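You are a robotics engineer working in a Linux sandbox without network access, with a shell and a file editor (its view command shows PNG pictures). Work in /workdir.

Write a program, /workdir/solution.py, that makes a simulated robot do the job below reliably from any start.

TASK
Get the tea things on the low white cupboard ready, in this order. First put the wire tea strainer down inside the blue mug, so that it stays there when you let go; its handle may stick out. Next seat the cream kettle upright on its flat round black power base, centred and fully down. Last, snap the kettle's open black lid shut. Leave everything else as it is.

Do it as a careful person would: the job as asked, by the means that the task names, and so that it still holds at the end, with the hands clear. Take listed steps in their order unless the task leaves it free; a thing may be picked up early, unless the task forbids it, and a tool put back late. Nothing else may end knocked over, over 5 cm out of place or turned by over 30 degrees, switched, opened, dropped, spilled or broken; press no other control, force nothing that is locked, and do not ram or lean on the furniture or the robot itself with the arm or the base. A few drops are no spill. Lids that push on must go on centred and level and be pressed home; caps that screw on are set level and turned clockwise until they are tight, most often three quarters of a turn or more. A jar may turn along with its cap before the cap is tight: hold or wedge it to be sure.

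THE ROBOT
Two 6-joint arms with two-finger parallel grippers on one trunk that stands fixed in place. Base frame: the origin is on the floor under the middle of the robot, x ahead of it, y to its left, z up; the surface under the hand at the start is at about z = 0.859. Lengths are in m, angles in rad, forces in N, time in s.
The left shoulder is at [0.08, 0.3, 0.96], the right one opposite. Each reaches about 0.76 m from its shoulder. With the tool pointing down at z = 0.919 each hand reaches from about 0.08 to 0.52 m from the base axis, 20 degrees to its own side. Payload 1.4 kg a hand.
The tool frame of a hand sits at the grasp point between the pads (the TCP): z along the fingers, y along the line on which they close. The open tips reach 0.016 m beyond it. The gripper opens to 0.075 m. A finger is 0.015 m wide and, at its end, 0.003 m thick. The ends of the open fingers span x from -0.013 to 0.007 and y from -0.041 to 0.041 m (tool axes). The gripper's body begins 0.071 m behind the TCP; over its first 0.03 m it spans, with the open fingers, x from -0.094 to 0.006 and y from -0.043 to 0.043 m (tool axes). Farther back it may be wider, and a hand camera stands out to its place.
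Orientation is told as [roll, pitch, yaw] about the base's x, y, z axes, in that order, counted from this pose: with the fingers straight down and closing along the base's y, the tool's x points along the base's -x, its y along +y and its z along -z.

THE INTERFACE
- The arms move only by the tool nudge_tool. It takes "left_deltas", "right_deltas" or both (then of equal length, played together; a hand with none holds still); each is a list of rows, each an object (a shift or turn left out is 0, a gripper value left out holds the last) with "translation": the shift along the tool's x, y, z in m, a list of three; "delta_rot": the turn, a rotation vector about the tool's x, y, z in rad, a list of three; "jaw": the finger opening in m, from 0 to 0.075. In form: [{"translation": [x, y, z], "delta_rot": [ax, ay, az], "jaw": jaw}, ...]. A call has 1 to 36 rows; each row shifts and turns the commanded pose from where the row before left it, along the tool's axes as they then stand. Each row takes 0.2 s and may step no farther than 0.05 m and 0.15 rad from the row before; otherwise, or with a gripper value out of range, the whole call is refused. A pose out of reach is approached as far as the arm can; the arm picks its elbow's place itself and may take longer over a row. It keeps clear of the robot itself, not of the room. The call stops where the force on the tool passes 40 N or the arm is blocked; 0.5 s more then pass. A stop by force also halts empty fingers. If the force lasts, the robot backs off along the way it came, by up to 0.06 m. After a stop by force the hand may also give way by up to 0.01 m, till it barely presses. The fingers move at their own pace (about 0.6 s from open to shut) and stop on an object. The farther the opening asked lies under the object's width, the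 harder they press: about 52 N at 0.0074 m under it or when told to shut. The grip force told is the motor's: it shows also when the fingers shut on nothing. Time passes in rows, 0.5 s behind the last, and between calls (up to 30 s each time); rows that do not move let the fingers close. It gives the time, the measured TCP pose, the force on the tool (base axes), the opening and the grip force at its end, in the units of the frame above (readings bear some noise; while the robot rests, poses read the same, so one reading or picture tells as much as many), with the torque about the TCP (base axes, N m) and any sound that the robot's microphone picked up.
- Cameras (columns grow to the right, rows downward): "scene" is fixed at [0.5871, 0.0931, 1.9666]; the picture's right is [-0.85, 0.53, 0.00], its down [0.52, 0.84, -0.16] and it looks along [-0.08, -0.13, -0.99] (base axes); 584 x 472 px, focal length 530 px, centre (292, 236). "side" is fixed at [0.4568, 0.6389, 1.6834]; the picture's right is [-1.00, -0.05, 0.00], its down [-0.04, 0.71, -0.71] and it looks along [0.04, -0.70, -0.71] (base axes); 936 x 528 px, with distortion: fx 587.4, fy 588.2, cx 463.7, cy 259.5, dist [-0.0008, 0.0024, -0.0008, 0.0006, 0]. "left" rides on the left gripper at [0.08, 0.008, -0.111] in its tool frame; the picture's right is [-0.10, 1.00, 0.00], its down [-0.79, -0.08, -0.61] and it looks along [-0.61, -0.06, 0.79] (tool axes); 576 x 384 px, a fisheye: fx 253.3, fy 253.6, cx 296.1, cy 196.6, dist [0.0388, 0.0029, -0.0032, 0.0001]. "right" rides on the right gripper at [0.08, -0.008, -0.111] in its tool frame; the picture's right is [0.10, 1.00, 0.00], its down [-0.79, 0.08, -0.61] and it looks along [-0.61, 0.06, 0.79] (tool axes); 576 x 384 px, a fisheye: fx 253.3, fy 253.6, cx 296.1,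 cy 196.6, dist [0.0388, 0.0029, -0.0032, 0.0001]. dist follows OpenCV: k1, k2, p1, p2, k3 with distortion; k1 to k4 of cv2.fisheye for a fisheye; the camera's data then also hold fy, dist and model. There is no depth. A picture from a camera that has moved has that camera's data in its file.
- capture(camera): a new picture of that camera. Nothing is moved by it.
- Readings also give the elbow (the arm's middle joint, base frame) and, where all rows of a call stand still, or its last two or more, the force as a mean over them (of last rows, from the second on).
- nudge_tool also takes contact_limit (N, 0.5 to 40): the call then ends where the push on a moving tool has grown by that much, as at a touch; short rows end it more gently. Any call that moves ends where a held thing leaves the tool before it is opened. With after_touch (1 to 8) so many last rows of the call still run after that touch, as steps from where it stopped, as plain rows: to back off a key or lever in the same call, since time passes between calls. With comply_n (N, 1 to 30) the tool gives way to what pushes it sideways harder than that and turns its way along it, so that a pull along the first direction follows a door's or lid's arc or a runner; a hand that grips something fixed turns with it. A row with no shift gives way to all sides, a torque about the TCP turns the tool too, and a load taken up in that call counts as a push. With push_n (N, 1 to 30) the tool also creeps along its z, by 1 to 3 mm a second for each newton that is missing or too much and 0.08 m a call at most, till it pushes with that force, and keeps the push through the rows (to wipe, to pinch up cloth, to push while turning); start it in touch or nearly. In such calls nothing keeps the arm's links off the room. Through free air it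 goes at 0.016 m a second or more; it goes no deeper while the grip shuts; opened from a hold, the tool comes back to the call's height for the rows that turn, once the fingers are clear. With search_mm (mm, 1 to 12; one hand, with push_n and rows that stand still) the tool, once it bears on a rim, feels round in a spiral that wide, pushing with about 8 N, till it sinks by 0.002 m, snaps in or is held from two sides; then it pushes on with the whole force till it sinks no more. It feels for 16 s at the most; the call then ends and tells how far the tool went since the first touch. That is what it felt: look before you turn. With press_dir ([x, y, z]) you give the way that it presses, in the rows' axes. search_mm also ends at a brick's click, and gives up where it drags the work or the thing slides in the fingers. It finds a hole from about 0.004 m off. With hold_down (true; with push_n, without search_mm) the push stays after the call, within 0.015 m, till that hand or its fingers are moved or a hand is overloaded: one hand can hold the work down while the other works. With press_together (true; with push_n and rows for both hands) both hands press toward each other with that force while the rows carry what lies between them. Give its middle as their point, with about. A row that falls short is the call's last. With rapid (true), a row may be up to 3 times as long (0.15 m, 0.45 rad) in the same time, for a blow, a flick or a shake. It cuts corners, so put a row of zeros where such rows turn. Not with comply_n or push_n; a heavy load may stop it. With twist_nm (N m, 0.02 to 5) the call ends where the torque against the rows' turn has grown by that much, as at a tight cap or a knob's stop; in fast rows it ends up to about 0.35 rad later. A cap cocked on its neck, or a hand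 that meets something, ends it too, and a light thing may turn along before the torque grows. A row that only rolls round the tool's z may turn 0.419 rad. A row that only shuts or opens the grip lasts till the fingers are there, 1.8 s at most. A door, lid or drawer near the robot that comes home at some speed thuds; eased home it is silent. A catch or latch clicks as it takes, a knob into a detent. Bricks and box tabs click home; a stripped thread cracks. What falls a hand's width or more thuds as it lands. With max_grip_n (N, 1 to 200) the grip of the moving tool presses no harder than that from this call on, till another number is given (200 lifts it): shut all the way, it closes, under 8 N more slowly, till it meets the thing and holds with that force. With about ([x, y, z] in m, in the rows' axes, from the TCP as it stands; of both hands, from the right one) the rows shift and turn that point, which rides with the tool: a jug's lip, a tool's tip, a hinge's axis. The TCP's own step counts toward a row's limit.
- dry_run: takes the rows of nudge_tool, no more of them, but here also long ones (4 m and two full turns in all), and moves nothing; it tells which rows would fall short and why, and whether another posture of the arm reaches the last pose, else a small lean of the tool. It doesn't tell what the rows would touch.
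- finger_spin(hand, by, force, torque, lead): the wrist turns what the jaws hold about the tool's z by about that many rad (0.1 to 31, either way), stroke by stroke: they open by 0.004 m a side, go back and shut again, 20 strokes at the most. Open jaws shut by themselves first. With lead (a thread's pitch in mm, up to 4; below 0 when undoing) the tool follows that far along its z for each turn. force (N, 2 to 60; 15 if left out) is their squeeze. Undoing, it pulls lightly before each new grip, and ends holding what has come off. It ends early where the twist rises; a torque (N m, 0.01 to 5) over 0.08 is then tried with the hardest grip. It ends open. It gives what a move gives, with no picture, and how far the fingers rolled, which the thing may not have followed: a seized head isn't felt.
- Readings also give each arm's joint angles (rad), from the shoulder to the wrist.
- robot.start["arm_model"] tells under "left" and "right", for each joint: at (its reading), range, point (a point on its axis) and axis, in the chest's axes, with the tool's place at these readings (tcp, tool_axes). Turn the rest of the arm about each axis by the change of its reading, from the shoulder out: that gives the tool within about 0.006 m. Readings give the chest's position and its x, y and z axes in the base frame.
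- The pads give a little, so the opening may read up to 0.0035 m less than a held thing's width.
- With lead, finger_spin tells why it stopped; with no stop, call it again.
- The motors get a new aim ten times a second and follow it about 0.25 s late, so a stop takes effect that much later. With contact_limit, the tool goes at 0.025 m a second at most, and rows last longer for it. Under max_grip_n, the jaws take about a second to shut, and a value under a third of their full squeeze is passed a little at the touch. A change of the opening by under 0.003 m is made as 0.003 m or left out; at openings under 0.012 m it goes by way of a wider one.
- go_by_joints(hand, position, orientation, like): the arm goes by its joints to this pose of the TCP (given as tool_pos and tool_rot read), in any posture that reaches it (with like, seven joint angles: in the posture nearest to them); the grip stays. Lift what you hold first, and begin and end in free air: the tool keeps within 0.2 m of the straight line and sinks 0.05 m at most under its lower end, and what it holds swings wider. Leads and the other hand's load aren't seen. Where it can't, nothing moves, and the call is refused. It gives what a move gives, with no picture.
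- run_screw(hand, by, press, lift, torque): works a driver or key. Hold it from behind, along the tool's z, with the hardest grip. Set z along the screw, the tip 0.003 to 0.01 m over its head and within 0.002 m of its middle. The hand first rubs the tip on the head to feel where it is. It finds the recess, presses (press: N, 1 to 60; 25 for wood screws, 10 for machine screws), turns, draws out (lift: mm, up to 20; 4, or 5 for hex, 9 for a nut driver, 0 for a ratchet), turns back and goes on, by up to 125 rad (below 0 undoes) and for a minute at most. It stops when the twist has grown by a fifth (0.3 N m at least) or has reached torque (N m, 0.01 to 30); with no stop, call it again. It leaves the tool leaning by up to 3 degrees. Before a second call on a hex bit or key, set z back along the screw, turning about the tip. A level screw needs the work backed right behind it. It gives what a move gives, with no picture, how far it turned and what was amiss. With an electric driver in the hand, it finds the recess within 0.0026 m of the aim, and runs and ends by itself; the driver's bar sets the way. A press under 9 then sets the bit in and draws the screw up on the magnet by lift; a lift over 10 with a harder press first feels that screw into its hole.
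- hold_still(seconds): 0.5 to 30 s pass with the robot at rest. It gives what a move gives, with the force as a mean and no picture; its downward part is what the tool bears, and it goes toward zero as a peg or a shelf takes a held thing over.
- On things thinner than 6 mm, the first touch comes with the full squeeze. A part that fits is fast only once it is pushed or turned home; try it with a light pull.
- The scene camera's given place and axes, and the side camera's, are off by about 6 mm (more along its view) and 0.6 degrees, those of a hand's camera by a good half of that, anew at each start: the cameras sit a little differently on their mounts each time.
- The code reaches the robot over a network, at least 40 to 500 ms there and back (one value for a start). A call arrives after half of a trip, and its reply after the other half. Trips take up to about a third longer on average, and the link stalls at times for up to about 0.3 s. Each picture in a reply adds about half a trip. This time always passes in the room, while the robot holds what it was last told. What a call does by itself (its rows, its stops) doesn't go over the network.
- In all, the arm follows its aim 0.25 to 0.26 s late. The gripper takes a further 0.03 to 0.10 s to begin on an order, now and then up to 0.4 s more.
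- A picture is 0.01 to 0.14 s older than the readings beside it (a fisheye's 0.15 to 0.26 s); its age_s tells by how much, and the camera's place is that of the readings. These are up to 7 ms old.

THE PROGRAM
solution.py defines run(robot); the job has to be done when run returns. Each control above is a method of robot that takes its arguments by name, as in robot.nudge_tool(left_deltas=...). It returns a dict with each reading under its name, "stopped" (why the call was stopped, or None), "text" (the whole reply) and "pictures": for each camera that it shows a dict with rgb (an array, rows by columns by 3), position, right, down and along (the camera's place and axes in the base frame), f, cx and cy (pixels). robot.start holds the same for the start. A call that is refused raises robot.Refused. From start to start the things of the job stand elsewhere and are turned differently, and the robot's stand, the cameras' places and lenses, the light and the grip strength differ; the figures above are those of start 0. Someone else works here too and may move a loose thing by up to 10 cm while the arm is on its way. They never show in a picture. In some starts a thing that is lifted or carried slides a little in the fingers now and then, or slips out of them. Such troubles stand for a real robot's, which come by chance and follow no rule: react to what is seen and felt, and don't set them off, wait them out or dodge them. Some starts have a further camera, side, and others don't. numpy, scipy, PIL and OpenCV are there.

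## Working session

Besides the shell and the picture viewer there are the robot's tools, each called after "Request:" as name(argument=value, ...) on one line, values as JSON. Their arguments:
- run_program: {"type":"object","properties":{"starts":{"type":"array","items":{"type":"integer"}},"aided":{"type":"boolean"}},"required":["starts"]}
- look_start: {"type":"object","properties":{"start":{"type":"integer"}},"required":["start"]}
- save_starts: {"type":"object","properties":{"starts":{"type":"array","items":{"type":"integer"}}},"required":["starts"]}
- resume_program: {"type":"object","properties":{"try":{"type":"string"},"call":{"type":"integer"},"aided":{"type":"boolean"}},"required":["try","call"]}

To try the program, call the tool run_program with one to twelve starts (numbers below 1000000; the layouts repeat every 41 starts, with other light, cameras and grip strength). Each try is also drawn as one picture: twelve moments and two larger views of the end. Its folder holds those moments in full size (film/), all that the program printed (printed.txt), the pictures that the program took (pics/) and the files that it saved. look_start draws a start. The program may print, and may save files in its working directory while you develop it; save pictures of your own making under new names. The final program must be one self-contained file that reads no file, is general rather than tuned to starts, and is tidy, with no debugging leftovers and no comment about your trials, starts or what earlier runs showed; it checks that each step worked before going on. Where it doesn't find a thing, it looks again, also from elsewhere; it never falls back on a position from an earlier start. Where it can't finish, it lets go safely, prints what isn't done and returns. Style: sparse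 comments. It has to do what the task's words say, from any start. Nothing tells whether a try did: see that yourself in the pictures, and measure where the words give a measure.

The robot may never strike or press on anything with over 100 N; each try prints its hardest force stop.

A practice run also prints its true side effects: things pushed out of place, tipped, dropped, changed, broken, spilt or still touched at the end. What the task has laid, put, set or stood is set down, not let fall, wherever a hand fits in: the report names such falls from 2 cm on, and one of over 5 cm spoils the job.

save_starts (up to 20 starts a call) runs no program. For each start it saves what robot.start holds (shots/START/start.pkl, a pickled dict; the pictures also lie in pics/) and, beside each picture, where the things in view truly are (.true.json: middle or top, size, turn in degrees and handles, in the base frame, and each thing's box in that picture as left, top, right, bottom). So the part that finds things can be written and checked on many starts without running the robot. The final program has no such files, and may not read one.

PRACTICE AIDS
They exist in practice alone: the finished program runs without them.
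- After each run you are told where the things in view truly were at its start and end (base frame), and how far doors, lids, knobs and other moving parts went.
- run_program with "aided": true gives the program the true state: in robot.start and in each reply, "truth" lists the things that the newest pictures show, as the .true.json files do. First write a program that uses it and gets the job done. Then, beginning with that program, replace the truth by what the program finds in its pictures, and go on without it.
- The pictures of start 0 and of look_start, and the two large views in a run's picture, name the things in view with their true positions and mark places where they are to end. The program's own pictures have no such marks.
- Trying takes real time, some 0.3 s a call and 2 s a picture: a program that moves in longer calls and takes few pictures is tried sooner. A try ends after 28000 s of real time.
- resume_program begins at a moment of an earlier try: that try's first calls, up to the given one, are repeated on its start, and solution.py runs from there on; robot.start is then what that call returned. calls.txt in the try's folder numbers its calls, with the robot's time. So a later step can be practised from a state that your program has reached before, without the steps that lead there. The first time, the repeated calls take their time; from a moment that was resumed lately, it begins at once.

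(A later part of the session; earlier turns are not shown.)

```bash
cd /workdir && cat src/h_strainer.py src/j_lid.py src/k_job.py src/z_run.py
```

```text
# ---------------------------------------------------------------- the strainer

PINCH_JAW, NEAR_JAW = 0.04, 0.026
OVER_MUG = 0.12
STRAINER_BALLS = np.array([(0, 0, -0.004, 0.035), (0.04, 0, 0, 0.009), (-0.05, 0, 0, 0.009),
                           (-0.11, 0, 0, 0.009), (-0.133, 0, 0, 0.009)])


def balls_in_tool(held, balls):
    return np.hstack([place(held, balls[:, :3]), balls[:, 3:]])


def over(T, height):
    return shifted(backed(T, height / 2), UP * height / 2)


def pinch(S, along, dip, cant, roll, jaw=PINCH_JAW):
    """Tool poses that pinch the handle's wires, and the strainer's pose in the tool once the pads have squared it."""
    along, dip, cant, roll = np.broadcast_arrays(along, dip, cant, roll)
    lean = turn(cant[..., None] * S[:3, 0])
    wires = S[:3, 3] - along[..., None] * S[:3, 0]
    T = pose(wires, lean @ tool_axes(yaw_of(S), dip, roll))
    tips = [(x, y, 0.016) for x in (0.005, -0.008) for y in (-jaw / 2, jaw / 2)]
    height = np.maximum(wires[..., 2] - 0.01 - 0.01 * np.abs(cant), TABLE - 0.004)
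    T = backed(T, ((height - place(T, tips)[..., 2].min(-1)) / -T[..., 2, 2])[..., None])
    squaring = turn(-X_AXIS * wrap(4 * np.arctan2(S[2, 1], S[2, 2])) / 4)
    return T, np.linalg.inv(T) @ pose(S[:3, 3], lean @ S[:3, :3] @ squaring)


class StrainerJob(Watcher):
    def plan_dip(self, hand, held):
        """Merit and pose of the best way into the mug for the strainer as it is held."""
        yaw, tilt = combinations(ALL_ROUND[::2], np.arange(0.05, 0.56, 0.1))
        side = -1 if held[2, 2] > 0.4 else 1
        down = strainer_in_mug(self.sight.where("mug"), yaw, tilt, side) @ np.linalg.inv(held)
        merit = self.ease(hand, down, 0.035, touch=("mug",), skip=("strainer",))
        for T in (shifted(down, OVER_MUG * UP), shifted(backed(down, 0.07), 0.03 * UP)):
            merit[merit > 0] = np.minimum(merit[merit > 0], self.ease(hand, T[merit > 0], 0.035, skip=("strainer",)))
        merit += 0.1 - 0.3 * np.abs(tilt - 0.4) - 0.05 * np.abs(inverse(hand, down)[0][:, 4:]).sum(1)
        i = merit.argmax()
        return merit[i], (yaw[i], tilt[i], side)

    def rate_pinches(self, hand, tools):
        merit = self.ease(hand, tools, PINCH_JAW, 0.015, touch=("table",), skip=("strainer",))
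        return np.minimum(merit, self.ease(hand, over(tools, 0.05), PINCH_JAW, 0.015, skip=("strainer",)))

    def pinches(self, S, hand, rolls):
        """The free pinches with their merits, best first."""
        ways = np.array(combinations([0.07, 0.082, 0.094], np.arange(0.85, 2.45, 0.15), [0, -0.17, 0.17, -0.34, 0.34], rolls)).T
        self.furnish(hand)
        merit = self.rate_pinches(hand, pinch(S, *ways.T)[0])
        along, dip, cant, _ = ways.T
        merit -= 4 * np.abs(along - 0.08) + 0.2 * np.abs(dip - 1.5) + np.abs(cant) * (0.8 + 50 * (along - 0.07)) + 0.1 * (hand == "left")
        # The higher fingertip has to get under the wires' top.
        merit[S[2, 3] - along * S[2, 0] - TABLE < np.where(cant, 0.003 + 0.02 * np.abs(cant), -1)] = -1
        return [(merit[i], ways[i]) for i in np.argsort(-merit) if merit[i] > -0.2]

    def plan_pick(self, S):
        """Merit, hand and way of the best pinch that also goes into the mug, with the camera over the bowl."""
        best = (-1.0, None, None)
        for hand in ("right", "left"):
            for merit, way in self.pinches(S, hand, [np.pi]):
                if merit > best[0]:
                    best = max(best, (min(merit, self.plan_dip(hand, pinch(S, *way)[1])[0]), hand, way), key=lambda b: b[0])
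        return best

    def plan_lay(self, hand, held):
        """Merit and tool pose for laying the held strainer down where it is easy to take up again."""
        room, blender = self.furnish(hand), self.sight.where("blender")[:3, 3]
        draws = self.rng.uniform([blender[0] - 0.17, blender[1], -np.pi], [blender[0], blender[1] + 0.55, np.pi], (1200, 3))
        lie = min(LIES, key=lambda lie: lie[2, :3] @ held[2, :3])
        S = pose(np.c_[draws[:, :2], np.full(len(draws), TABLE)], turn(draws[:, 2:] * UP)) @ lie
        balls = place(S, STRAINER_BALLS[:, :3])
        clear = (room.distance(balls, ("table", "strainer")) - STRAINER_BALLS[:, 3]).min(1) > 0.02
        S = S[clear & (balls[..., 0].min(1) > room.front + 0.03)]
        tools = shifted(S @ np.linalg.inv(held), 0.002 * UP)
        merit, best = self.rate_pinches(hand, tools), (-1.0, None)
        for i in np.argsort(-merit + 0.1 * np.abs(inverse(hand, tools)[0] - self.sight.posture(hand)).max(1))[:60]:
            if merit[i] > best[0] and best[0] < 0.8:
                best = max(best, (min(merit[i], self.plan_pick(S[i])[0]), tools[i]), key=lambda b: b[0])
        return best

    def pick_strainer(self, hand, way):
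        sight = self.sight

        def tool_at(height):
            return over(pinch(sight.where("strainer"), *way)[0], height)

        self.travel(hand, tool_at(0.05), PINCH_JAW)
        S, picture = sight.where("strainer"), self.picture(hand)
        if "strainer" in self.handled and abs(S[2, 2]) > 0.9 and S[2, 3] < TABLE + 0.045:
            sight.choose_way_up(hand, picture, self.last["scene"].pose[:3, 3])
        self.take_in(hand, picture)
        if "strainer" in self.doubted or S[2, 2] * sight.where("strainer")[2, 2] < -0.5:
            raise Lost("the strainer doesn't lie as it seemed to")
        self.settle(hand, tool_at(0.022), 0.002)
        self.look(hand, "strainer")
        self.settle(hand, tool_at(0.0), 0.0015, tries=3)
        self.handled.add("strainer")
        T, held = pinch(sight.where("strainer"), *way, NEAR_JAW)
        if way[2]:
            # Leaning fingers reach lower once they are nearly shut.
            self.grip(hand, NEAR_JAW)
            self.settle(hand, T, 0.001, tries=2)
        self.grip(hand, 0.0)
        sight.put("strainer", held, [0.003, 0.001, 0.002, 0.05, 0.05, 0.03], hand)
        self.load[hand] = balls_in_tool(held, STRAINER_BALLS)
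        on_rim = self.tool(hand)[2, 3] > TABLE + 0.06
        self.slide(hand, shifted(self.tool(hand), 0.055 * UP) if on_rim else over(self.tool(hand), 0.04))
        self.check_strainer(hand)

    def fingers_empty(self, hand):
        """The opening tells this only if the wires lie side by side between the pads."""
        return self.sight.jaw[hand] < 0.006 and abs(self.sight.value["strainer"][1, 1]) > 0.7

    def check_strainer(self, hand, *needed):
        sight = self.sight
        if self.fingers_empty(hand):
            self.doubted.add("strainer")
            raise Lost("the strainer isn't in the fingers")
        sight.loosen("strainer", [0.001, 0.0005, 0.0005, 0.01, 0.03, 0.01], np.linalg.inv(sight.value["strainer"])[:3, 3])
        self.look(hand, "strainer", *needed)
        self.load[hand] = balls_in_tool(sight.value["strainer"], STRAINER_BALLS)

    def lay_strainer(self, hand):
        T = self.plan_lay(hand, self.sight.value["strainer"])[1]
        if T is None:
            raise Trouble("there is no place to lay the strainer down")
        self.travel(hand, over(T, 0.04))
        self.settle(hand, T, 0.002, tries=2)
        self.let_go(hand, "strainer", PINCH_JAW)
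        self.slide(hand, over(self.tool(hand), 0.06))
        self.doubted.add("strainer")

    def dip_strainer(self, hand):
        """Lowers the held strainer into the mug and lets go; False if it is held the wrong way for that."""
        sight = self.sight
        self.furnish(hand)
        merit, way = self.plan_dip(hand, sight.value["strainer"])
        if merit < 0.1:
            return False

        def tool_at(height):
            return shifted(strainer_in_mug(sight.where("mug"), *way), UP * height) @ np.linalg.inv(sight.value["strainer"])

        self.travel(hand, self.vantage(hand, tool_at(OVER_MUG), "mug"))
        self.check_strainer(hand, "mug")
        self.furnish(hand)
        merit, way = self.plan_dip(hand, sight.value["strainer"])
        if merit < 0:
            return False
        self.travel(hand, tool_at(OVER_MUG))
        self.check_strainer(hand, "mug")
        ring = sight.value["strainer"][:3, 3]
        for height, within, tries in ((0.095, 0.001, 4), (0.06, 0.0015, 2), (0.03, 0.002, 1), (0.0, 0.002, 2)):
            miss = self.settle(hand, tool_at(height), within, ring, tries)
            if miss > 0.012:
                break
        if miss > 0.012 and height > 0:
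            self.slide(hand, tool_at(OVER_MUG))
            self.doubted.add("mug")
            raise Lost("the strainer didn't go into the mug")
        self.let_go(hand, "strainer", 0.035)
        sight.loosen("strainer", [0.002, 0.002, 0.002, 0.1, 0.15, 0.1])
        self.slide(hand, shifted(backed(self.tool(hand), 0.07), 0.03 * UP))
        self.look(hand)
        return True

    def let_go(self, hand, name, jaw):
        if name in self.sight.holder:
            self.sight.hand_over(name, None, [0.003, 0.003, 0.003, 0.02, 0.02, 0.02])
        self.load[hand] = None
        self.grip(hand, jaw)

    def strainer_is_in(self):
        """It has to show where it was let go, or else its mesh has to fill the mug's mouth with no handle across the rim."""
        sight = self.sight
        for hand in SIDE:
            self.go_home(hand)
        self.find("mug")
        self.look("scene", "mug")
        picture = self.last["scene"]
        if "strainer" not in self.doubted:
            ring = spot(np.linalg.inv(sight.where("mug")), sight.where("strainer")[:3, 3])
            if from_can(ring, 0.025, 0, 0.075) > 0:
                return False
            if self.verdict["strainer"][1] > 0.2 or sight.mesh_in_mug(picture) is None:
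                return True
            self.doubted.add("strainer")
        return sight.mesh_in_mug(picture) and sight.search_on_rim(picture)[0] < FOUND["strainer"]

    def choose_pinch(self):
        """A pinch that leads into the mug, or else one by which the strainer can be laid down elsewhere."""
        S = self.sight.where("strainer")
        merit, hand, way = self.plan_pick(S)
        for either in SIDE if merit < 0.35 else ():
            for plain, plain_way in self.pinches(S, either, [0, np.pi])[:1]:
                if plain - 0.3 > merit:
                    merit, hand, way = plain - 0.3, either, plain_way
        if hand is None:
            self.doubted.add("strainer")
            raise Lost("the strainer is out of reach")
        return hand, way

    def put_strainer_in_mug(self):
        sight = self.sight
        for attempt in range(16):
            hand = sight.holder.get("strainer")
            if attempt == 3:
                self.handled.add("strainer")
            try:
                if hand and self.fingers_empty(hand):
                    self.let_go(hand, "strainer", PINCH_JAW)
                    self.doubted.add("strainer")
                    self.slide(hand, over(self.tool(hand), 0.03))
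                elif hand:
                    self.find("mug")
                    if "strainer" in self.doubted or not self.dip_strainer(hand):
                        self.lay_strainer(hand)
                elif "strainer" in self.handled and self.strainer_is_in():
                    if "strainer" in self.doubted:
                        sight.put("strainer", sight.search_in_mug(self.last["scene"])[1])
                    self.watched.discard("strainer")
                    self.doubted.discard("strainer")
                    return
                else:
                    self.find(*THINGS)
                    hand, way = self.choose_pinch()
                    self.go_home(other(hand))
                    self.pick_strainer(hand, way)
            except Lost as reason:
                print(f"Trying again: {reason}.")
        raise Trouble("the strainer isn't in the mug")
# ---------------------------------------------------------------- the lid

LID_JAW = 0.045
TIPS = np.array([0.003, 0.0, 0.015])
LID_FALLS = 1.0


def lid_touch(K, angle, reach, axes, gap=0.0):
    """Tool poses with a fingertip on either side of the knob, reach from the hinge and gap over the lid."""
    L = K @ lid_pose(angle)
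    return pose(spot(L, [0.06, 0, 0.007 + gap]) - np.asarray(reach)[..., None] * L[:3, 0] - axes @ TIPS, axes)


class LidJob(KettleJob):
    def plan_touch(self, *angles):
        """The best hand, reach and tool axes for touching the lid at these angles."""
        K, best = self.sight.where("kettle"), (-9.0, None)
        turns, dips, reach = combinations(np.arange(-0.9, 0.91, 0.1), np.arange(0.0, 0.9, 0.07), [0.052, 0.062, 0.072, 0.083])
        axes = tool_axes(yaw_of(K) + np.pi + turns, dips)
        tools = np.stack([lid_touch(K, angle, reach, axes, gap) for angle in angles for gap in (0.0, 0.03)])
        for hand in SIDE:
            self.furnish(hand)
            ease = self.ease(hand, tools, LID_JAW, 0.015, touch=("kettle",), skip=("kettle lid",)).min(0)
            merit = ease * (1 + np.minimum(dips, 0.3) + 0.2 * dips + 20 * (reach - 0.075) - 0.2 * np.abs(turns))
            merit = np.where(ease > 0.1, merit - 0.3 * np.abs(inverse(hand, tools[0])[0][:, 4:]).sum(1), -9)
            i = merit.argmax()
            best = max(best, (merit[i], (hand, reach[i], axes[i])), key=lambda b: b[0])
        if best[1] is None:
            raise Trouble("the kettle's lid is out of reach")
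        return best[1]

    def tip_lid(self):
        """Pushes the lid over until it drops onto its catch."""
        hand, reach, axes = self.plan_touch(LID_OPEN, LID_FALLS)

        def tool_at(angle, gap=0.0):
            return lid_touch(self.sight.where("kettle"), angle, reach, axes, gap)

        self.go_home(other(hand))
        self.travel(hand, tool_at(LID_OPEN, 0.03), LID_JAW)
        for end in (LID_FALLS, 0.75, 0.5, None):
            self.look(hand)
            if not self.sight.lid_is_up(hand, self.last[hand]):
                self.room.lid_open, self.sight.lid = False, LID_AJAR
                return
            if end:
                self.slide(hand, *map(tool_at, np.linspace(LID_OPEN, end, 4)), step=0.008)
                self.slide(hand, tool_at(LID_OPEN, 0.03))
        raise Trouble("the kettle's lid doesn't come down")

    def press_lid(self):
        """Bears down on the lid, harder step by step, until its catch clicks."""
        sight = self.sight
        hand, reach, axes = self.plan_touch(LID_AJAR)

        def tool_at(gap):
            return lid_touch(sight.where("kettle"), LID_AJAR, reach, axes, gap)

        self.go_home(other(hand))
        self.travel(hand, tool_at(0.03), LID_JAW)
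        self.look(hand)
        self.settle(hand, tool_at(0.008), 0.002, TIPS)
        self.slide(hand, tool_at(0.0))
        q = inverse(hand, tool_at(-0.005))[0] - sight.value[hand + " joints"]
        for force in (2, 5, 8, 11, 14, 17, 19, 21, 23):
            if self.clicks:
                break
            stopped = self.command(hand, q - force * sag(hand, q, TIPS))
            if stopped or np.linalg.norm((spot(self.tool(hand), TIPS) - spot(tool_at(0.0), TIPS))[:2]) > 0.012:
                break
        for force in np.linspace(0, force, 1 + force // 7, endpoint=False)[::-1]:
            self.command(hand, q - force * sag(hand, q, TIPS))
        self.slide(hand, tool_at(0.035))
        self.look(hand)

    def shut_lid(self):
        self.clicks = 0
        for _ in range(4):
            try:
                self.find("kettle")
                if self.room.lid_open:
                    self.tip_lid()
                self.press_lid()
                if self.clicks:
                    return
            except Lost as reason:
                print(f"Trying again: {reason}.")
        raise Trouble("the lid's catch hasn't clicked")
# ---------------------------------------------------------------- the whole job


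class Job(LidJob):
    def get_ready(self):
        self.seek("scene")
        for hand in SIDE:
            self.slide(hand, shifted(self.tool(hand), 0.07 * UP), step=0.03)
            self.go_home(hand)
        self.seek("scene")

    def stand_clear(self):
        """Sets down whatever is still held and takes the hands away."""
        for hand in SIDE:
            for clear_up in (self.empty_hand, self.go_home):
                try:
                    clear_up(hand)
                except (Trouble, self.robot.Refused) as reason:
                    print(f"While clearing the {hand} hand: {reason}.")

    def empty_hand(self, hand):
        if self.sight.holder.get("kettle") == hand:
            self.set_kettle_down(hand)
        if self.sight.holder.get("strainer") == hand:
            self.lay_strainer(hand)

    def check_result(self):
        self.stand_clear()
        self.look("scene")
        self.find("kettle", "base", "mug")
        if self.sight.mesh_in_mug(self.last["scene"]) is False:
            raise Trouble("the strainer doesn't show in the mug any more")
        if not self.kettle_is_seated(0.007):
            raise Trouble("the kettle doesn't look seated any more")
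def run(robot):
    job = Job(robot)
    steps = [("looking round", job.get_ready), ("strainer in the mug", job.put_strainer_in_mug),
             ("kettle on its base", job.put_kettle_on_base), ("lid shut", job.shut_lid), ("last check", job.check_result)]
    try:
        while steps:
            steps[0][1]()
            print(f"Done: {steps.pop(0)[0]}.")
    except (Trouble, robot.Refused) as reason:
        job.stand_clear()
        print(f"Stopped: {reason}. Not done: {', '.join(name for name, _ in steps)}.")
```

```bash
cd /workdir && cat src/i_kettle.py; cat dev/devlib.py dev/exp11.py dev/exp13.py dev/build.sh dev/sum.sh
```

```text
# ---------------------------------------------------------------- the kettle

KETTLE_CENTRE = (0.005, 0.0, 0.08)
KETTLE_BALLS = np.array([(0, 0, 0.07, 0.078), (0, 0, 0.15, 0.068), (-0.065, 0, 0.185, 0.014), (0.055, -0.095, 0.024, 0.018)]
                        + [(0.056, y, z, 0.03) for y, z in ((0.035, 0.26), (-0.035, 0.26), (0, 0.295))]
                        + [(x, y, 0.02, 0.03) for x, y, _ in circle(0.05, 0, 10)[0]])
HANDLE_JAW = 0.046
WHOLE_KETTLE = ("kettle", "kettle handle", "kettle lid")
CARRY_HEIGHT = 0.043


def handle_grip(dip, height=0.124):
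    """The tool in the kettle's frame: the fingers take the handle's upright and their tips prop the wall."""
    axes = tool_axes(np.pi, dip)
    return pose([np.interp(height, [0.08, 0.19], [0.0686, 0.0554]), 0, height] - axes @ [-0.008, 0, 0.016], axes)


def way_in(grip):
    """How far back from a grip the fingertips are clear of the handle."""
    return (grip[:3, 3] - [0.1225, 0, grip[2, 3]]) @ grip[:3, 2] + 0.045


def upright(K, height):
    return shifted(standing(K[0, 3], K[1, 3], yaw_of(K)), UP * height)


def hops(*poses):
    return np.concatenate([between(A, B, 0.04, 0.15) for A, B in zip(poses, poses[1:])])


class KettleJob(StrainerJob):
    def on_base(self, yaw, height=0.0):
        B = self.sight.where("base")
        return B @ pose(UP * (SEAT + height), turn(np.asarray(yaw - yaw_of(B))[..., None] * UP))

    def rate_carry(self, hand, held, kettles):
        load = balls_in_tool(held, KETTLE_BALLS)
        return self.ease(hand, kettles @ np.linalg.inv(held), 0.025, load=load, touch=("table", "base"), skip=WHOLE_KETTLE)

    def plan_seat(self, hand, held):
        """Merit of the best turn for the kettle on its base, and that turn."""
        away = self.sight.where("base")[:3, 3] - arm_root(hand)
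        turns = np.arange(-0.9, 0.91, 0.1)
        yaws = np.arctan2(away[1], away[0]) + np.pi + turns
        merit = np.minimum(*(self.rate_carry(hand, held, self.on_base(yaws, height)) for height in (0.0, 0.02)))
        back = backed(self.on_base(yaws) @ np.linalg.inv(held), 0.075)
        merit = np.minimum(merit, self.ease(hand, back, HANDLE_JAW, skip=WHOLE_KETTLE))
        merit -= 0.3 * np.abs(turns)
        return merit.max(), yaws[merit.argmax()]

    def plan_handle(self, K):
        """Merit, hand and grip of the best hold for carrying a kettle that stands at K."""
        best = (-1.0, None, None)
        for hand in SIDE:
            self.furnish(hand).things["kettle"] = K
            for dip in (0.56, 0.48, 0.4):
                grip = handle_grip(dip)
                merit = self.ease(hand, backed(K @ grip, np.array([[0.0], [0.075]])), HANDLE_JAW, 0.008, skip=WHOLE_KETTLE[:2]).min()
                merit = min(merit, self.plan_seat(hand, np.linalg.inv(grip))[0]) - 1.5 * (0.56 - dip)
                best = max(best, (merit, hand, grip), key=lambda b: b[0])
        return best

    def plan_turn(self):
        """Hand, grip and way for turning the kettle on the cupboard, by its handle, which is taken from the side."""
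        K, best = self.sight.where("kettle"), (-9.0, None)
        skews, dips, heights = combinations(np.arange(-0.3, 0.41, 0.1), np.arange(0.1, 0.7, 0.1), [0.1, 0.125])
        for hand, side in SIDE.items():
            grips = pose(0.1225 * X_AXIS + UP * heights[:, None], tool_axes(side * (skews - np.pi / 2), dips))
            angles = np.arange(0, min(side * (np.pi - yaw_of(K)) % (2 * np.pi), 2.5), 0.15)[:, None]
            for shift in [np.zeros(3), *circle(0.025, 0, 8)[0]]:
                room = self.furnish(hand)
                kettles = shifted(K @ pose(np.zeros(3), turn(side * angles * UP)), shift * np.minimum(angles / 0.6, 1))
                gaps = (room.distance(place(kettles, KETTLE_BALLS[:, :3]), ("table", *WHOLE_KETTLE)) - KETTLE_BALLS[:, 3]).min(1)
                gaps = np.minimum(gaps - min(gaps[0] - 0.005, 0), kettles[:, 0, 3] - room.front - 0.075)
                ease = []
                for room.things["kettle"] in kettles:
                    tools = room.things["kettle"] @ grips
                    ease.append(self.ease(hand, np.stack([tools, backed(tools, 0.045)]), HANDLE_JAW, 0.008, skip=("kettle handle",)))
                on_way, clear_of = np.moveaxis(ease, 1, 0)
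                ease = np.minimum(np.minimum.accumulate(np.minimum(on_way, gaps[:, None] / 0.01)), np.minimum(clear_of, clear_of[0]))
                merit = np.where((ease > 0.15) & (angles > 0.3), np.minimum(ease, 0.8) + 0.5 * angles, -99) - 4 * np.linalg.norm(shift)
                step, i = np.unravel_index(merit.argmax(), merit.shape)
                merit = merit[step, i] + max(self.plan_handle(kettles[step])[0], 0)
                best = max(best, (merit, (hand, grips[i], kettles[1:step + 1])), key=lambda b: b[0])
        if best[1] is None:
            raise Trouble("the kettle's handle is out of reach")
        return best[1]

    def plan_carry(self, hand, start, goal):
        self.furnish(hand)
        held, middle, best = self.sight.value["kettle"], shifted(goal, (start - goal)[:3, 3] / 2), (-9.0, None)
        for width in np.linspace(0, 1, 60):
            d = self.rng.normal(size=3) * width
            via = middle @ pose(0.07 * d * [1, 1, 0], turn(UP * (0.3 * d[2] + wrap(yaw_of(start) - yaw_of(goal)) / 2)))
            path = hops(start, via, goal) if width else hops(start, goal)
            merit = self.rate_carry(hand, held, path)
            best = max(best, (0.7 * merit.min() + 0.3 * merit.mean() - 0.02 * len(path), path), key=lambda b: b[0])
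        return best[1]

    def take_handle(self, hand, grip):
        sight = self.sight

        def tool_at(distance):
            return backed(sight.where("kettle") @ grip, distance)

        self.go_home(other(hand))
        self.furnish(hand)
        near = way_in(grip)
        far = max(near + 0.035, near, key=lambda distance: min(self.ease(hand, tool_at(distance)[None], HANDLE_JAW)[0], 0.5))
        self.travel(hand, tool_at(far), HANDLE_JAW)
        self.look(hand, "kettle")
        self.settle(hand, tool_at(near), 0.002)
        self.look(hand, "kettle")
        sight.ground_base()
        self.handled.add("kettle")
        self.slide(hand, tool_at(0.007))
        self.settle(hand, tool_at(0.0), tries=2)
        self.grip(hand, 0.0)
        sight.loosen("kettle", [0.002, 0.002, 0.001, 0.01, 0.01, 0.03])
        self.look(hand)
        sight.hand_over("kettle", hand, [0.001] * 3 + [0.01] * 3)
        self.load[hand] = balls_in_tool(sight.value["kettle"], KETTLE_BALLS)
        self.weight, self.bias, self.hold = 0.0, np.zeros(6), sight.jaw[hand]
        if "kettle" in self.doubted or not 0.014 < sight.jaw[hand] < 0.027:
            raise Lost("the kettle's handle isn't in the fingers")

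    def aim_past(self, hand, K):
        """Aims the joints past the kettle's pose K by as much as they give under its weight and their friction."""
        sight = self.sight
        held, slack = sight.value["kettle"], SLACK + self.weight * SLACK_PER_NEWTON
        q = inverse(hand, K @ np.linalg.inv(held))[0] - sight.value[hand + " joints"]
        way = np.clip((q - sight.joints[hand]) / 0.003, -1, 1)
        return self.command(hand, q + self.weight * sag(hand, q, spot(held, KETTLE_CENTRE)) + self.bias + 0.85 * slack * way)

    def bear(self, hand, K, hanging=True):
        """Takes the kettle toward K; while it hangs free, the joints' lag tells its weight."""
        sight = self.sight
        before = sight.joints[hand]
        stopped = self.aim_past(hand, K)
        if stopped or abs(sight.jaw[hand] - self.hold) > 0.002:
            self.doubted.add("kettle")
            raise Lost(f"the kettle can't be carried on: {stopped or 'it has slipped in the fingers'}")
        if hanging:
            give = sag(hand, sight.joints[hand], spot(sight.value["kettle"], KETTLE_CENTRE))
            moved, slack = sight.joints[hand] - before, SLACK + self.weight * SLACK_PER_NEWTON
            rest = self.lag(hand) - self.weight * give - self.bias
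            rest -= np.where(np.abs(moved) > 0.002, slack * np.sign(moved), np.clip(rest, -slack, slack))
            more = (rest * give / slack**2).sum() / (give**2 / slack**2).sum()
            more = np.clip(more, -0.5, 0.5)
            self.weight += more
            self.bias = np.clip(self.bias + 0.7 * (rest - more * give), -0.025, 0.025)

    def check_kettle(self, hand, *needed):
        sight = self.sight
        sight.loosen("kettle", [0.001, 0.001, 0.002, 0.02, 0.04, 0.02], (0.11, 0, 0.16))
        sight.loosen(hand + " joints", [0.003, 0.006, 0.006, 0.006, 0.005, 0.005])
        self.look(hand, "kettle", *needed)

    def lift_kettle(self, hand):
        sight = self.sight
        K = sight.where("kettle")
        goal = upright(K, K[2, 3] - TABLE + 0.022)
        for self.weight in (3.5, 7.0):
            self.bear(hand, shifted(K, 0.001 * self.weight * UP), hanging=False)
        for self.weight in np.arange(9.0, 16.0, 1.0):
            self.bear(hand, goal, hanging=False)
            self.check_kettle(hand)
            K = sight.where("kettle")
            if K[2, 3] - 0.078 * np.sin(tilt_of(K)) > goal[2, 3] - 0.014:
                return
        raise Lost("the kettle doesn't come up")

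    def seating(self):
        """How far the kettle is off the middle of its base, how far above its seat, and how much it leans."""
        K = np.linalg.inv(self.sight.where("base")) @ self.sight.where("kettle")
        return np.linalg.norm(K[:2, 3]), K[2, 3] - SEAT, tilt_of(K)

    def kettle_is_seated(self, within):
        off, above, lean = self.seating()
        return off < within and abs(above) / 0.0033 + lean / 0.043 < 1.3 and not self.doubted & {"kettle", "base"}

    def carry(self, hand, goal, *needed):
        sight = self.sight
        height = CARRY_HEIGHT + min(sight.where("base")[2, 3] - TABLE, 0.004)
        self.bear(hand, upright(sight.where("kettle"), height))
        self.check_kettle(hand)
        path = self.plan_carry(hand, upright(sight.where("kettle"), height), upright(goal, height))
        # A short first step turns the joints' friction round while the kettle is still in the clear.
        for K in [between(upright(sight.where("kettle"), height), path[0], 0.015)[0], *path]:
            self.bear(hand, K)
            self.check_kettle(hand, *needed)
            self.look("scene", *needed)
            if needed and np.linalg.norm((sight.where("kettle") - K)[:2, 3]) > 0.018:
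                raise Lost("something is in the kettle's way")

    def seat_error(self):
        return (self.sight.where("kettle") - self.on_base(0.0))[:3, 3] * [1, 1, 0]

    def lower_on_base(self, hand):
        """Centres the kettle just over its seat and lets it down; a miss is allowed for the next time."""
        yaw, allowance = yaw_of(self.sight.where("kettle")), np.zeros(3)
        for attempt in range(4):
            for _ in range(4):
                self.bear(hand, shifted(self.on_base(yaw, 0.01), allowance))
                self.check_kettle(hand, "base")
                self.look("scene")
                miss = np.linalg.norm(self.seat_error() - allowance)
                if miss < 0.0025:
                    break
            if miss > 0.008:
                raise Lost("the kettle can't be centred over the base")
            weight = self.weight
            for self.weight, height in ((weight, 0.002), (0.65 * weight, 0.0)):
                self.bear(hand, shifted(self.on_base(yaw, height), allowance), hanging=False)
            self.check_kettle(hand, "base")
            self.look("scene")
            if attempt == 3 or self.kettle_is_seated(0.003):
                return
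            allowance -= 0.5 * np.clip(self.seat_error(), -0.005, 0.005)
            self.weight = weight
            self.bear(hand, self.on_base(yaw, 0.018), hanging=False)

    def bring_to_base(self, hand):
        sight = self.sight
        origin = sight.where("kettle")
        self.lift_kettle(hand)
        try:
            if self.seating()[0] > 0.015:
                self.furnish(hand)
                self.carry(hand, self.on_base(self.plan_seat(hand, sight.value["kettle"])[1]), "base")
            self.lower_on_base(hand)
        except Lost:
            if "kettle" not in self.doubted:
                self.carry(hand, origin)
            raise

    def turn_kettle(self, hand, kettles):
        for part in np.array_split(kettles, 1 + len(kettles) // 5):
            stopped = self.slide(hand, *part @ np.linalg.inv(self.sight.value["kettle"]))
            if stopped:
                raise Lost(f"the kettle doesn't turn: {stopped}")
            self.sight.loosen("kettle", [0.002, 0.002, 0.002, 0.02, 0.02, 0.1], (0.1225, 0, 0.11))
            self.check_kettle(hand)

    def set_kettle_down(self, hand):
        """Lets the kettle down where it is, hands its weight over and draws back."""
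        sight = self.sight
        K = sight.where("kettle")
        if not self.kettle_is_seated(0.006):
            K = kettle_at_rest(upright(K, 0.0), sight.where("base"))
        for share in (0.85, 0.55, 0.0):
            self.weight, self.bias = share * self.weight, share * self.bias
            if sight.jaw[hand] > 0.012:
                self.aim_past(hand, K)
        self.command(hand, sight.joints[hand])
        back = way_in(np.linalg.inv(sight.value["kettle"])) + 0.005
        self.let_go(hand, "kettle", HANDLE_JAW)
        sight.loosen("kettle", [0.002, 0.002, 0.005, 0.02, 0.02, 0.02])
        self.slide(hand, backed(self.tool(hand), back))
        self.look(hand)
        self.look("scene")

    def put_kettle_on_base(self):
        for attempt in range(7):
            try:
                self.find("kettle", "base", "mug", "blender")
                if self.kettle_is_seated(0.0032 + 0.0004 * attempt):
                    return
                merit, hand, grip = self.plan_handle(self.sight.where("kettle"))
                if merit < 0.1:
                    hand, grip, way_round = self.plan_turn()
                try:
                    self.take_handle(hand, grip)
                    if merit < 0.1:
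                        self.turn_kettle(hand, way_round)
                    else:
                        self.bring_to_base(hand)
                finally:
                    if "kettle" in self.sight.holder:
                        self.set_kettle_down(hand)
            except Lost as reason:
                print(f"Trying again: {reason}.")
        raise Trouble("the kettle isn't seated on its base")

import pickle,sys,time
sys.path.insert(0,'/workdir/dev')
from common import things_to_truth
np.set_printoptions(precision=3,suppress=True,linewidth=200)
COUNT=[0]; LOG=[]
def draw(sight,camera,pic,tag=''):
    im=(255*(pic.data['rgb']/255.)**0.7).astype('u1'); poses=sight.now(camera,pic)
    for n in THINGS:
        if n not in poses: continue
        t=sight.in_view(pic,poses,n)[0]
        if len(t)<2: continue
        uv,nn=pic.project(np.linalg.inv(poses['camera'])@poses[n],t); d,q=pic.nearest_edges(uv,nn,t[:,9],2)
        for u,dd,qq in zip(uv,d,q): cv2.circle(im,tuple(np.round(u).astype(int)),1,(0,255,0) if qq>0.3 and abs(dd)<1.3 else (255,0,0),-1)
    im=im[::-1,::-1].copy() if pic.fisheye else im
    cv2.putText(im,f'{COUNT[0]} {tag}',(5,20),0,0.6,(255,255,0),2); cv2.imwrite(f'v{COUNT[0]:02d}.jpg',im[...,::-1])
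def caller():
    f=sys._getframe(2)
    while f.f_code.co_name in ('look','take_in','check_strainer','check_kettle','_ti','seek'): f=f.f_back
    return f.f_code.co_name
def seat(B):
    if 'kettle' in B.sight.value and 'base' in B.sight.value and hasattr(B,'seating'):
        o,a,l=B.seating()
        if o<0.02: return [f'seat {o*1e3:.1f} {a*1e3:.1f} {l*57.3:.1f}']
    return []
_take_in=Watcher.take_in
def _ti(self,camera,pic):
    pre=(self.sight.state(),dict(self.sight.holder),dict(self.sight.joints),dict(self.sight.jaw),self.sight.lid,set(self.doubted))
    _take_in(self,camera,pic); COUNT[0]+=1; tag=caller(); draw(self.sight,camera,pic,tag)
    pickle.dump((camera,pic.data,pre),open(f'p{COUNT[0]:02d}.pkl','wb'))
    if not(camera=='scene' and tag=='carry' and not self.doubted) and tag!='get_ready' or (self.doubted and COUNT[0]>1): print(COUNT[0],f"t{self.reply['t']:.0f}",camera[0],tag[:14],' '.join(f'{n[:2]}{g*100:.0f}/{s*10:.0f}' for n,(g,s) in self.verdict.items() if s>0.05 and (g<AGREES[n]+0.12 or n in self.sight.holder or (n=='base' and s<0.6))),*(['DOUBT',*self.doubted] if self.doubted else []),*[f'j{self.sight.jaw[h]*1e3:.1f} in{(self.sight.value[n][:3,3]*1e3).round().astype(int)}'+(f' z{(self.sight.where(n)[2,3]-TABLE)*1e3:.0f} W{self.weight:.1f}' if n=='kettle' else '') for n,h in self.sight.holder.items()],*seat(self))
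Watcher.take_in=_ti
def tell(B,*names,camera='scene'):
    for t in B.robot.capture(camera=camera).get('truth',[]):
        if t['name'] in names and 'top' not in t: print('   TRUE',t['name'],t.get('centre'),'yaw',t.get('yaw'),'tilt',t.get('tilt'),t.get('foot_top_z'),t.get('now') or '')
_take=Arms.take
def _tk(self,r):
    _take(self,r)
    extra=[l for l in r.get('text','').split('\n') if l and not l.startswith(('t:','left_','right_','chest','truth','stops so far','left joints','right joints','taken'))]
    if r.get('stopped') or extra: print('  !!',(' | '.join(extra) or r.get('stopped'))[:110])
Arms.take=_tk
def pad(): print(' '*3000+'.')

_level=Sight.ground_base
def _lv(self):
    T=self.value['base']; _level(self); U=self.value['base']; print('   level',round((T[2,3]-TABLE)*1e3,1),(T[:2,2]*57.3).round(1),round((U[2,3]-TABLE)*1e3,1),(U[:2,2]*57.3).round(1))
Sight.ground_base=_lv

def resume(cls,robot,run):
    st,aim,way,fitted,joints=pickle.load(open(f'/workdir/runs/{run}/state.pkl','rb'))[:5]
    r=dict(robot.start); 
    class R:
        Refused=robot.Refused
        def __getattr__(s,k): return getattr(robot,k)
    R.start=robot.hold_still(seconds=0.5); B=cls(R()); B.sight.restore(st); B.aim,B.way,B.fitted=aim,way,fitted
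    B.doubted=set(); B.handled={'kettle'}; return B
def lid_truth(B):
    th=B.robot.capture(camera='scene').get('truth',[])
    return [(t.get('now') if t['name']!='kettle' else (t['centre'],t['yaw'],t['tilt'])) for t in th if t['name'] in('kettle lid','kettle')]

_pick=StrainerJob.pick_strainer
def _pk(self,hand,way): print('   pinch',hand,way.round(2)); return _pick(self,hand,way)
StrainerJob.pick_strainer=_pk
_cmd=Arms.command
def _cm(self,hand,q):
    r=_cmd(self,hand,q); f=sys._getframe(1)
    if f.f_code.co_name=='press_lid' and 'click' in self.reply['text']: print('   latch at',f.f_locals['force'],'reach',f.f_locals['reach'])
    return r
Arms.command=_cm
def take_over(robot,run,k,handled=('strainer',)):
    camera,data,pre=pickle.load(open(f'/workdir/runs/{run}/p{k:02d}.pkl','rb'))
    class R:
        Refused=robot.Refused
        def __getattr__(s,k): return getattr(robot,k)
    R.start=robot.hold_still(seconds=0.5); B=Job(R()); S=B.sight; S.restore(pre[0]); S.holder=pre[1]; S.lid=pre[4]; B.doubted=set(pre[5]); B.handled=set(handled)
    for h in SIDE: B.command(h,S.joints[h])
    return B

for _n in ('put_strainer_in_mug','put_kettle_on_base','shut_lid'):
    def _wrap(f,n):
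        def g(B):
            f(B); S=B.sight; pickle.dump((S.state(),B.aim,B.way,B.fitted,S.joints),open(f'state_{n[:5]}.pkl','wb')); print('==',n,f"t{B.reply['t']:.0f}")
        return g
    setattr(Job,_n,_wrap(getattr(Job,_n),_n))
_run=run
def run(robot):
    try: _run(robot)
    finally: pad()
def run(robot):
    B=Job(robot)
    try:
        B.get_ready(); B.put_kettle_on_base(); print('SEATED',np.round(B.seating(),4)); B.shut_lid(); B.stand_clear(); print('DONE')
    except Trouble as e: print('TROUBLE',e)
    pad()
#!/bin/bash
# usage: build.sh [experiment file]
cd /workdir
if [ -n "$1" ]; then cat src/[a-z]_*.py dev/devlib.py "$1" > solution.py; else python - <<'P'
import glob
open('/workdir/solution.py','w').write('\n\n'.join(open(f).read().strip('\n')+'\n' for f in sorted(glob.glob('/workdir/src/[a-z]_*.py'))))
P
fi
python -m py_compile solution.py
#!/bin/bash
for d in /workdir/runs/$1*/; do echo "== $(basename $d)"; grep -v '^$' $d/printed.txt | grep -E 'Trying|Stopped|While|!!|TROUBLE|DONE|latch|pinch|DOUBT|^==|Error|Trace|note' | grep -v 'heard: click$' | cut -c1-${2:-120}; done
```

```bash
cd /workdir && dev/build.sh dev/exp11.py && wc -l solution.py
```

```text
1971 solution.py
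```

Request:
run_program(starts=[21,22,25,26,27,28,29,31])

```text
start 21: the program ran to its end; ended at 173 s after 129 calls; force stops 0; side effects: none; picture: runs/035_start21/film.png
truly, at the start (base frame, m): tea strainer middle [0.39, -0.23, 0.884], turned -90.0 degrees; mug top [0.493, -0.168, 0.867], turned -100.0 degrees; kettle middle [0.467, -0.031, 0.958], turned -180.0 degrees; kettle base top [0.627, 0.084, 0.877], turned 176.0 degrees; kettle lid middle [0.445, -0.032, 1.116], turned to 82.0 degrees (shut 0.0, open 82.0); blender speed dial middle [0.427, -0.39, 0.945], turned to 0.0 degrees (shut 0.0, open 120.0); right cupboard door middle [0.317, -0.344, 0.67], turned to 0.0 degrees (shut 0.0, open 108.0); mug middle [0.49, -0.186, 0.907], turned -100.0 degrees; blender middle [0.52, -0.39, 0.935], turned -90.0 degrees; kettle switch middle [0.443, 0.065, 0.882], turned to 0.0 degrees (shut 0.0, open 14.0); left cupboard door middle [0.317, 0.104, 0.67], turned to 0.0 degrees (shut 0.0, open 108.0); blender jug middle [0.52, -0.415, 1.113], turned -90.0 degrees; kettle base middle [0.627, 0.084, 0.871], turned 176.0 degrees; blender lid middle [0.52, -0.39, 1.222], turned -90.0 degrees; blender cord middle [0.712, -0.29, 0.889]
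truly, at the end (base frame, m): tea strainer middle [0.517, -0.16, 0.951], turned -163.0 degrees; mug top [0.498, -0.167, 0.867], turned -104.0 degrees; kettle middle [0.596, 0.094, 0.974], turned 160.0 degrees; kettle base top [0.627, 0.084, 0.877], turned 176.0 degrees; kettle lid middle [0.622, 0.084, 1.075], turned to -0.0 degrees (shut 0.0, open 82.0); blender speed dial middle [0.427, -0.39, 0.945], turned to 0.0 degrees (shut 0.0, open 120.0); blender jug middle [0.52, -0.415, 1.113], turned -90.0 degrees; blender lid middle [0.52, -0.39, 1.222], turned -90.0 degrees; blender middle [0.52, -0.39, 0.935], turned -90.0 degrees; mug middle [0.493, -0.184, 0.907], turned -104.0 degrees; kettle switch middle [0.607, 0.193, 0.898], turned to 0.0 degrees (shut 0.0, open 14.0)
truly, parts that move: kettle lid turns from 0 (shut) to 82 (open) degrees: 82 at the start, -0 to 82 on the way, -0 at the end; blender speed dial turns from 0 (shut) to 120 (open) degrees: 0 at the start, 0 to 0 on the way, 0 at the end; right cupboard door turns from 0 (shut) to 108 (open) degrees: 0 at the start, 0 to 0 on the way, 0 at the end; kettle switch turns from 0 (shut) to 14 (open) degrees: 0 at the start, 0 to 0 on the way, 0 at the end; left cupboard door turns from 0 (shut) to 108 (open) degrees: 0 at the start, 0 to 0 on the way, 0 at the end
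                                                                                                                                                                                                                                                                                                                                                                                                                                                                                                                                                                                                                                                                                                                                                                                                                                                                                                                                                                                                                                                                                                                                                                                                                                                                                                                                                                                                                                                                                                                                                                                                                                                                                                                                                                                                                                                                                                                                                                                                                                                                                                                                                                                                                                                                                                                                                                                                                                                                                                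                                                                                                  .

start 22: the program ran to its end; ended at 174 s after 145 calls; force stops 0; side effects: none; picture: runs/035_start22/film.png
truly, at the start (base frame, m): tea strainer middle [0.47, -0.24, 0.884], turned 93.0 degrees; mug top [0.663, -0.177, 0.867], turned -107.0 degrees; kettle middle [0.569, -0.03, 0.958], turned -180.0 degrees; kettle base top [0.628, 0.245, 0.877], turned 178.0 degrees; kettle lid middle [0.547, -0.031, 1.116], turned to 81.9 degrees (shut 0.0, open 82.0); blender speed dial middle [0.527, -0.39, 0.945], turned to 0.0 degrees (shut 0.0, open 120.0); right cupboard door middle [0.417, -0.344, 0.67], turned to 0.0 degrees (shut 0.0, open 108.0); kettle base middle [0.628, 0.245, 0.871], turned 178.0 degrees; blender middle [0.62, -0.39, 0.935], turned -90.0 degrees; kettle switch middle [0.545, 0.067, 0.882], turned to -0.0 degrees (shut 0.0, open 14.0); left cupboard door middle [0.417, 0.104, 0.67], turned to 0.0 degrees (shut 0.0, open 108.0); mug middle [0.658, -0.194, 0.907], turned -107.0 degrees; blender jug middle [0.62, -0.415, 1.113], turned -90.0 degrees; kettle base cord middle [0.739, 0.075, 0.915]; blender lid middle [0.62, -0.39, 1.222], turned -90.0 degrees; blender cord middle [0.812, -0.29, 0.889]
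truly, at the end (base frame, m): tea strainer middle [0.678, -0.173, 0.952], turned -168.0 degrees; mug top [0.662, -0.176, 0.867], turned -106.0 degrees; kettle middle [0.595, 0.247, 0.974], turned 174.0 degrees; kettle lid middle [0.623, 0.243, 1.075], turned to -0.0 degrees (shut 0.0, open 82.0); blender speed dial middle [0.527, -0.39, 0.945], turned to 0.0 degrees (shut 0.0, open 120.0); blender jug middle [0.62, -0.415, 1.113], turned -90.0 degrees; blender lid middle [0.62, -0.39, 1.222], turned -90.0 degrees; kettle switch middle [0.581, 0.345, 0.898], turned to 0.0 degrees (shut 0.0, open 14.0); blender middle [0.62, -0.39, 0.935], turned -90.0 degrees
truly, parts that move: kettle lid turns from 0 (shut) to 82 (open) degrees: 81.9 at the start, -0 to 82 on the way, -0 at the end; blender speed dial turns from 0 (shut) to 120 (open) degrees: 0 at the start, 0 to 0 on the way, 0 at the end; right cupboard door turns from 0 (shut) to 108 (open) degrees: 0 at the start, 0 to 0 on the way, 0 at the end; kettle switch turns from 0 (shut) to 14 (open) degrees: -0 at the start, -0 to -0 on the way, 0 at the end; left cupboard door turns from 0 (shut) to 108 (open) degrees: 0 at the start, 0 to 0 on the way, 0 at the end
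                                                                                                                                                                                                                                                                                                                                                                                                                                                                                                                                                                                                                                                                                                                                                                                                                                                                                                                                                                                                                                                                                                                                                                                                                                                                                                                                                                                                                                                                                                                                                                                                                                                                                                                                                                                                                                                                                                                                                                                                                                                                                                                                                                                                                                                                                                                                                                                                                                                                                                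                                                                                                  .

start 25: the program ran to its end; ended at 164 s after 140 calls; force stops 0; side effects: none; picture: runs/035_start25/film.png
truly, at the start (base frame, m): tea strainer middle [0.47, -0.217, 0.884], turned 82.0 degrees; mug top [0.702, -0.083, 0.867], turned -12.0 degrees; kettle middle [0.569, 0.07, 0.958], turned -180.0 degrees; kettle base top [0.657, 0.28, 0.877], turned -158.0 degrees; kettle lid middle [0.547, 0.069, 1.116], turned to 81.9 degrees (shut 0.0, open 82.0); blender speed dial middle [0.527, -0.29, 0.945], turned to 0.0 degrees (shut 0.0, open 120.0); kettle switch middle [0.545, 0.167, 0.882], turned to -0.0 degrees (shut 0.0, open 14.0); right cupboard door middle [0.417, -0.244, 0.67], turned to 0.0 degrees (shut 0.0, open 108.0); blender middle [0.62, -0.29, 0.935], turned -90.0 degrees; left cupboard door middle [0.417, 0.204, 0.67], turned to 0.0 degrees (shut 0.0, open 108.0); blender drive middle [0.62, -0.29, 1.006], turned to 0.0 degrees (shut 0.0, open 180.0); kettle base middle [0.657, 0.28, 0.871], turned -158.0 degrees; blender jug middle [0.62, -0.315, 1.113], turned -90.0 degrees; mug middle [0.72, -0.087, 0.907], turned -12.0 degrees; blender lid middle [0.62, -0.29, 1.222], turned -90.0 degrees; kettle base cord middle [0.786, 0.122, 0.891]
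truly, at the end (base frame, m): tea strainer middle [0.719, -0.08, 0.954], turned -171.0 degrees; mug top [0.706, -0.083, 0.867], turned -12.0 degrees; kettle middle [0.627, 0.28, 0.974], turned 178.0 degrees; kettle base top [0.657, 0.28, 0.877], turned -158.0 degrees; kettle lid middle [0.655, 0.278, 1.075], turned to -0.0 degrees (shut 0.0, open 82.0); blender speed dial middle [0.527, -0.29, 0.945], turned to 0.0 degrees (shut 0.0, open 120.0); blender jug middle [0.62, -0.315, 1.113], turned -90.0 degrees; blender lid middle [0.62, -0.29, 1.222], turned -90.0 degrees; blender drive middle [0.62, -0.29, 1.006], turned to 0.0 degrees (shut 0.0, open 180.0); kettle switch middle [0.607, 0.378, 0.898], turned to 0.0 degrees (shut 0.0, open 14.0); blender middle [0.62, -0.29, 0.935], turned -90.0 degrees
truly, parts that move: kettle lid turns from 0 (shut) to 82 (open) degrees: 81.9 at the start, -0 to 81.9 on the way, -0 at the end; blender speed dial turns from 0 (shut) to 120 (open) degrees: 0 at the start, 0 to 0 on the way, 0 at the end; kettle switch turns from 0 (shut) to 14 (open) degrees: -0 at the start, -0 to -0 on the way, 0 at the end; right cupboard door turns from 0 (shut) to 108 (open) degrees: 0 at the start, 0 to 0 on the way, 0 at the end; left cupboard door turns from 0 (shut) to 108 (open) degrees: 0 at the start, 0 to 0 on the way, 0 at the end; blender drive turns from 0 (shut) to 180 (open) degrees: 0 at the start, 0 to 0 on the way, 0 at the end
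                                                                                                                                                                                                                                                                                                                                                                                                                                                                                                                                                                                                                                                                                                                                                                                                                                                                                                                                                                                                                                                                                                                                                                                                                                                                                                                                                                                                                                                                                                                                                                                                                                                                                                                                                                                                                                                                                                                                                                                                                                                                                                                                                                                                                                                                                                                                                                                                                                                                                                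                                                                                                  .

start 26: the program ran to its end; ended at 195 s after 166 calls; force stops 0; side effects: none; picture: runs/035_start26/film.png
truly, at the start (base frame, m): tea strainer middle [0.49, -0.13, 0.884], turned -90.0 degrees; mug top [0.613, -0.112, 0.867], turned 108.0 degrees; kettle middle [0.569, 0.07, 0.958], turned -180.0 degrees; kettle base top [0.546, 0.335, 0.877], turned -108.0 degrees; kettle lid middle [0.547, 0.069, 1.116], turned to 81.9 degrees (shut 0.0, open 82.0); blender speed dial middle [0.527, -0.29, 0.945], turned to 0.0 degrees (shut 0.0, open 120.0); kettle base middle [0.546, 0.335, 0.871], turned -108.0 degrees; kettle switch middle [0.545, 0.167, 0.882], turned to -0.0 degrees (shut 0.0, open 14.0); right cupboard door middle [0.417, -0.244, 0.67], turned to 0.0 degrees (shut 0.0, open 108.0); blender middle [0.62, -0.29, 0.935], turned -90.0 degrees; left cupboard door middle [0.417, 0.204, 0.67], turned to 0.0 degrees (shut 0.0, open 108.0); blender drive middle [0.62, -0.29, 1.006], turned to 0.0 degrees (shut 0.0, open 180.0); mug middle [0.607, -0.095, 0.907], turned 108.0 degrees; blender jug middle [0.62, -0.315, 1.113], turned -90.0 degrees; kettle base cord middle [0.749, 0.202, 0.918]; blender lid middle [0.62, -0.29, 1.222], turned -90.0 degrees
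truly, at the end (base frame, m): tea strainer middle [0.636, -0.106, 0.957], turned -160.0 degrees; mug top [0.617, -0.113, 0.867], turned 113.0 degrees; kettle middle [0.514, 0.335, 0.974], turned -176.0 degrees; kettle base top [0.546, 0.335, 0.877], turned -108.0 degrees; kettle lid middle [0.542, 0.337, 1.075], turned to -0.0 degrees (shut 0.0, open 82.0); kettle switch middle [0.484, 0.43, 0.898], turned to 0.0 degrees (shut 0.0, open 14.0); blender speed dial middle [0.527, -0.29, 0.945], turned to 0.0 degrees (shut 0.0, open 120.0); blender jug middle [0.62, -0.315, 1.113], turned -90.0 degrees; blender lid middle [0.62, -0.29, 1.222], turned -90.0 degrees; kettle base middle [0.546, 0.335, 0.871], turned -108.0 degrees; blender drive middle [0.62, -0.29, 1.006], turned to 0.0 degrees (shut 0.0, open 180.0); blender middle [0.62, -0.29, 0.935], turned -90.0 degrees
truly, parts that move: kettle lid turns from 0 (shut) to 82 (open) degrees: 81.9 at the start, -0 to 81.9 on the way, -0 at the end; blender speed dial turns from 0 (shut) to 120 (open) degrees: 0 at the start, 0 to 0 on the way, 0 at the end; kettle switch turns from 0 (shut) to 14 (open) degrees: -0 at the start, -0 to -0 on the way, 0 at the end; right cupboard door turns from 0 (shut) to 108 (open) degrees: 0 at the start, 0 to 0 on the way, 0 at the end; left cupboard door turns from 0 (shut) to 108 (open) degrees: 0 at the start, 0 to 0 on the way, 0 at the end; blender drive turns from 0 (shut) to 180 (open) degrees: 0 at the start, 0 to 0 on the way, 0 at the end
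                                                                                                                                                                                                                                                                                                                                                                                                                                                                                                                                                                                                                                                                                                                                                                                                                                                                                                                                                                                                                                                                                                                                                                                                                                                                                                                                                                                                                                                                                                                                                                                                                                                                                                                                                                                                                                                                                                                                                                                                                                                                                                                                                                                                                                                                                                                                                                                                                                                                                                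                                                                                                  .

start 27: the program ran to its end; ended at 211 s after 149 calls; force stops 0; side effects: none; picture: runs/035_start27/film.png
truly, at the start (base frame, m): tea strainer middle [0.44, -0.18, 0.884], turned -90.0 degrees; mug top [0.574, -0.168, 0.867], turned 18.0 degrees; kettle middle [0.516, 0.018, 0.958], turned -179.0 degrees; kettle base top [0.689, 0.137, 0.877], turned 174.0 degrees; kettle lid middle [0.494, 0.018, 1.116], turned to 82.0 degrees (shut 0.0, open 82.0); blender speed dial middle [0.477, -0.34, 0.945], turned to 0.0 degrees (shut 0.0, open 120.0); kettle switch middle [0.49, 0.115, 0.882], turned to 0.0 degrees (shut 0.0, open 14.0); right cupboard door middle [0.367, -0.294, 0.67], turned to 0.0 degrees (shut 0.0, open 108.0); left cupboard door middle [0.367, 0.154, 0.67], turned to 0.0 degrees (shut 0.0, open 108.0); blender middle [0.57, -0.34, 0.935], turned -90.0 degrees; blender drive middle [0.57, -0.34, 1.006], turned to 0.0 degrees (shut 0.0, open 180.0); mug middle [0.591, -0.163, 0.907], turned 18.0 degrees; kettle base middle [0.689, 0.137, 0.871], turned 174.0 degrees; blender jug middle [0.57, -0.365, 1.113], turned -90.0 degrees; blender lid middle [0.57, -0.34, 1.222], turned -90.0 degrees
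truly, at the end (base frame, m): tea strainer middle [0.589, -0.168, 0.948], turned 178.0 degrees; mug top [0.569, -0.169, 0.867], turned 19.0 degrees; kettle middle [0.657, 0.144, 0.974], turned 166.0 degrees; kettle base top [0.689, 0.137, 0.877], turned 174.0 degrees; kettle lid middle [0.684, 0.136, 1.075], turned to -0.0 degrees (shut 0.0, open 82.0); blender speed dial middle [0.477, -0.34, 0.945], turned to 0.0 degrees (shut 0.0, open 120.0); blender jug middle [0.57, -0.365, 1.113], turned -90.0 degrees; blender lid middle [0.57, -0.34, 1.222], turned -90.0 degrees; blender drive middle [0.57, -0.34, 1.006], turned to 0.0 degrees (shut 0.0, open 180.0); blender middle [0.57, -0.34, 0.935], turned -90.0 degrees; mug middle [0.586, -0.163, 0.907], turned 19.0 degrees
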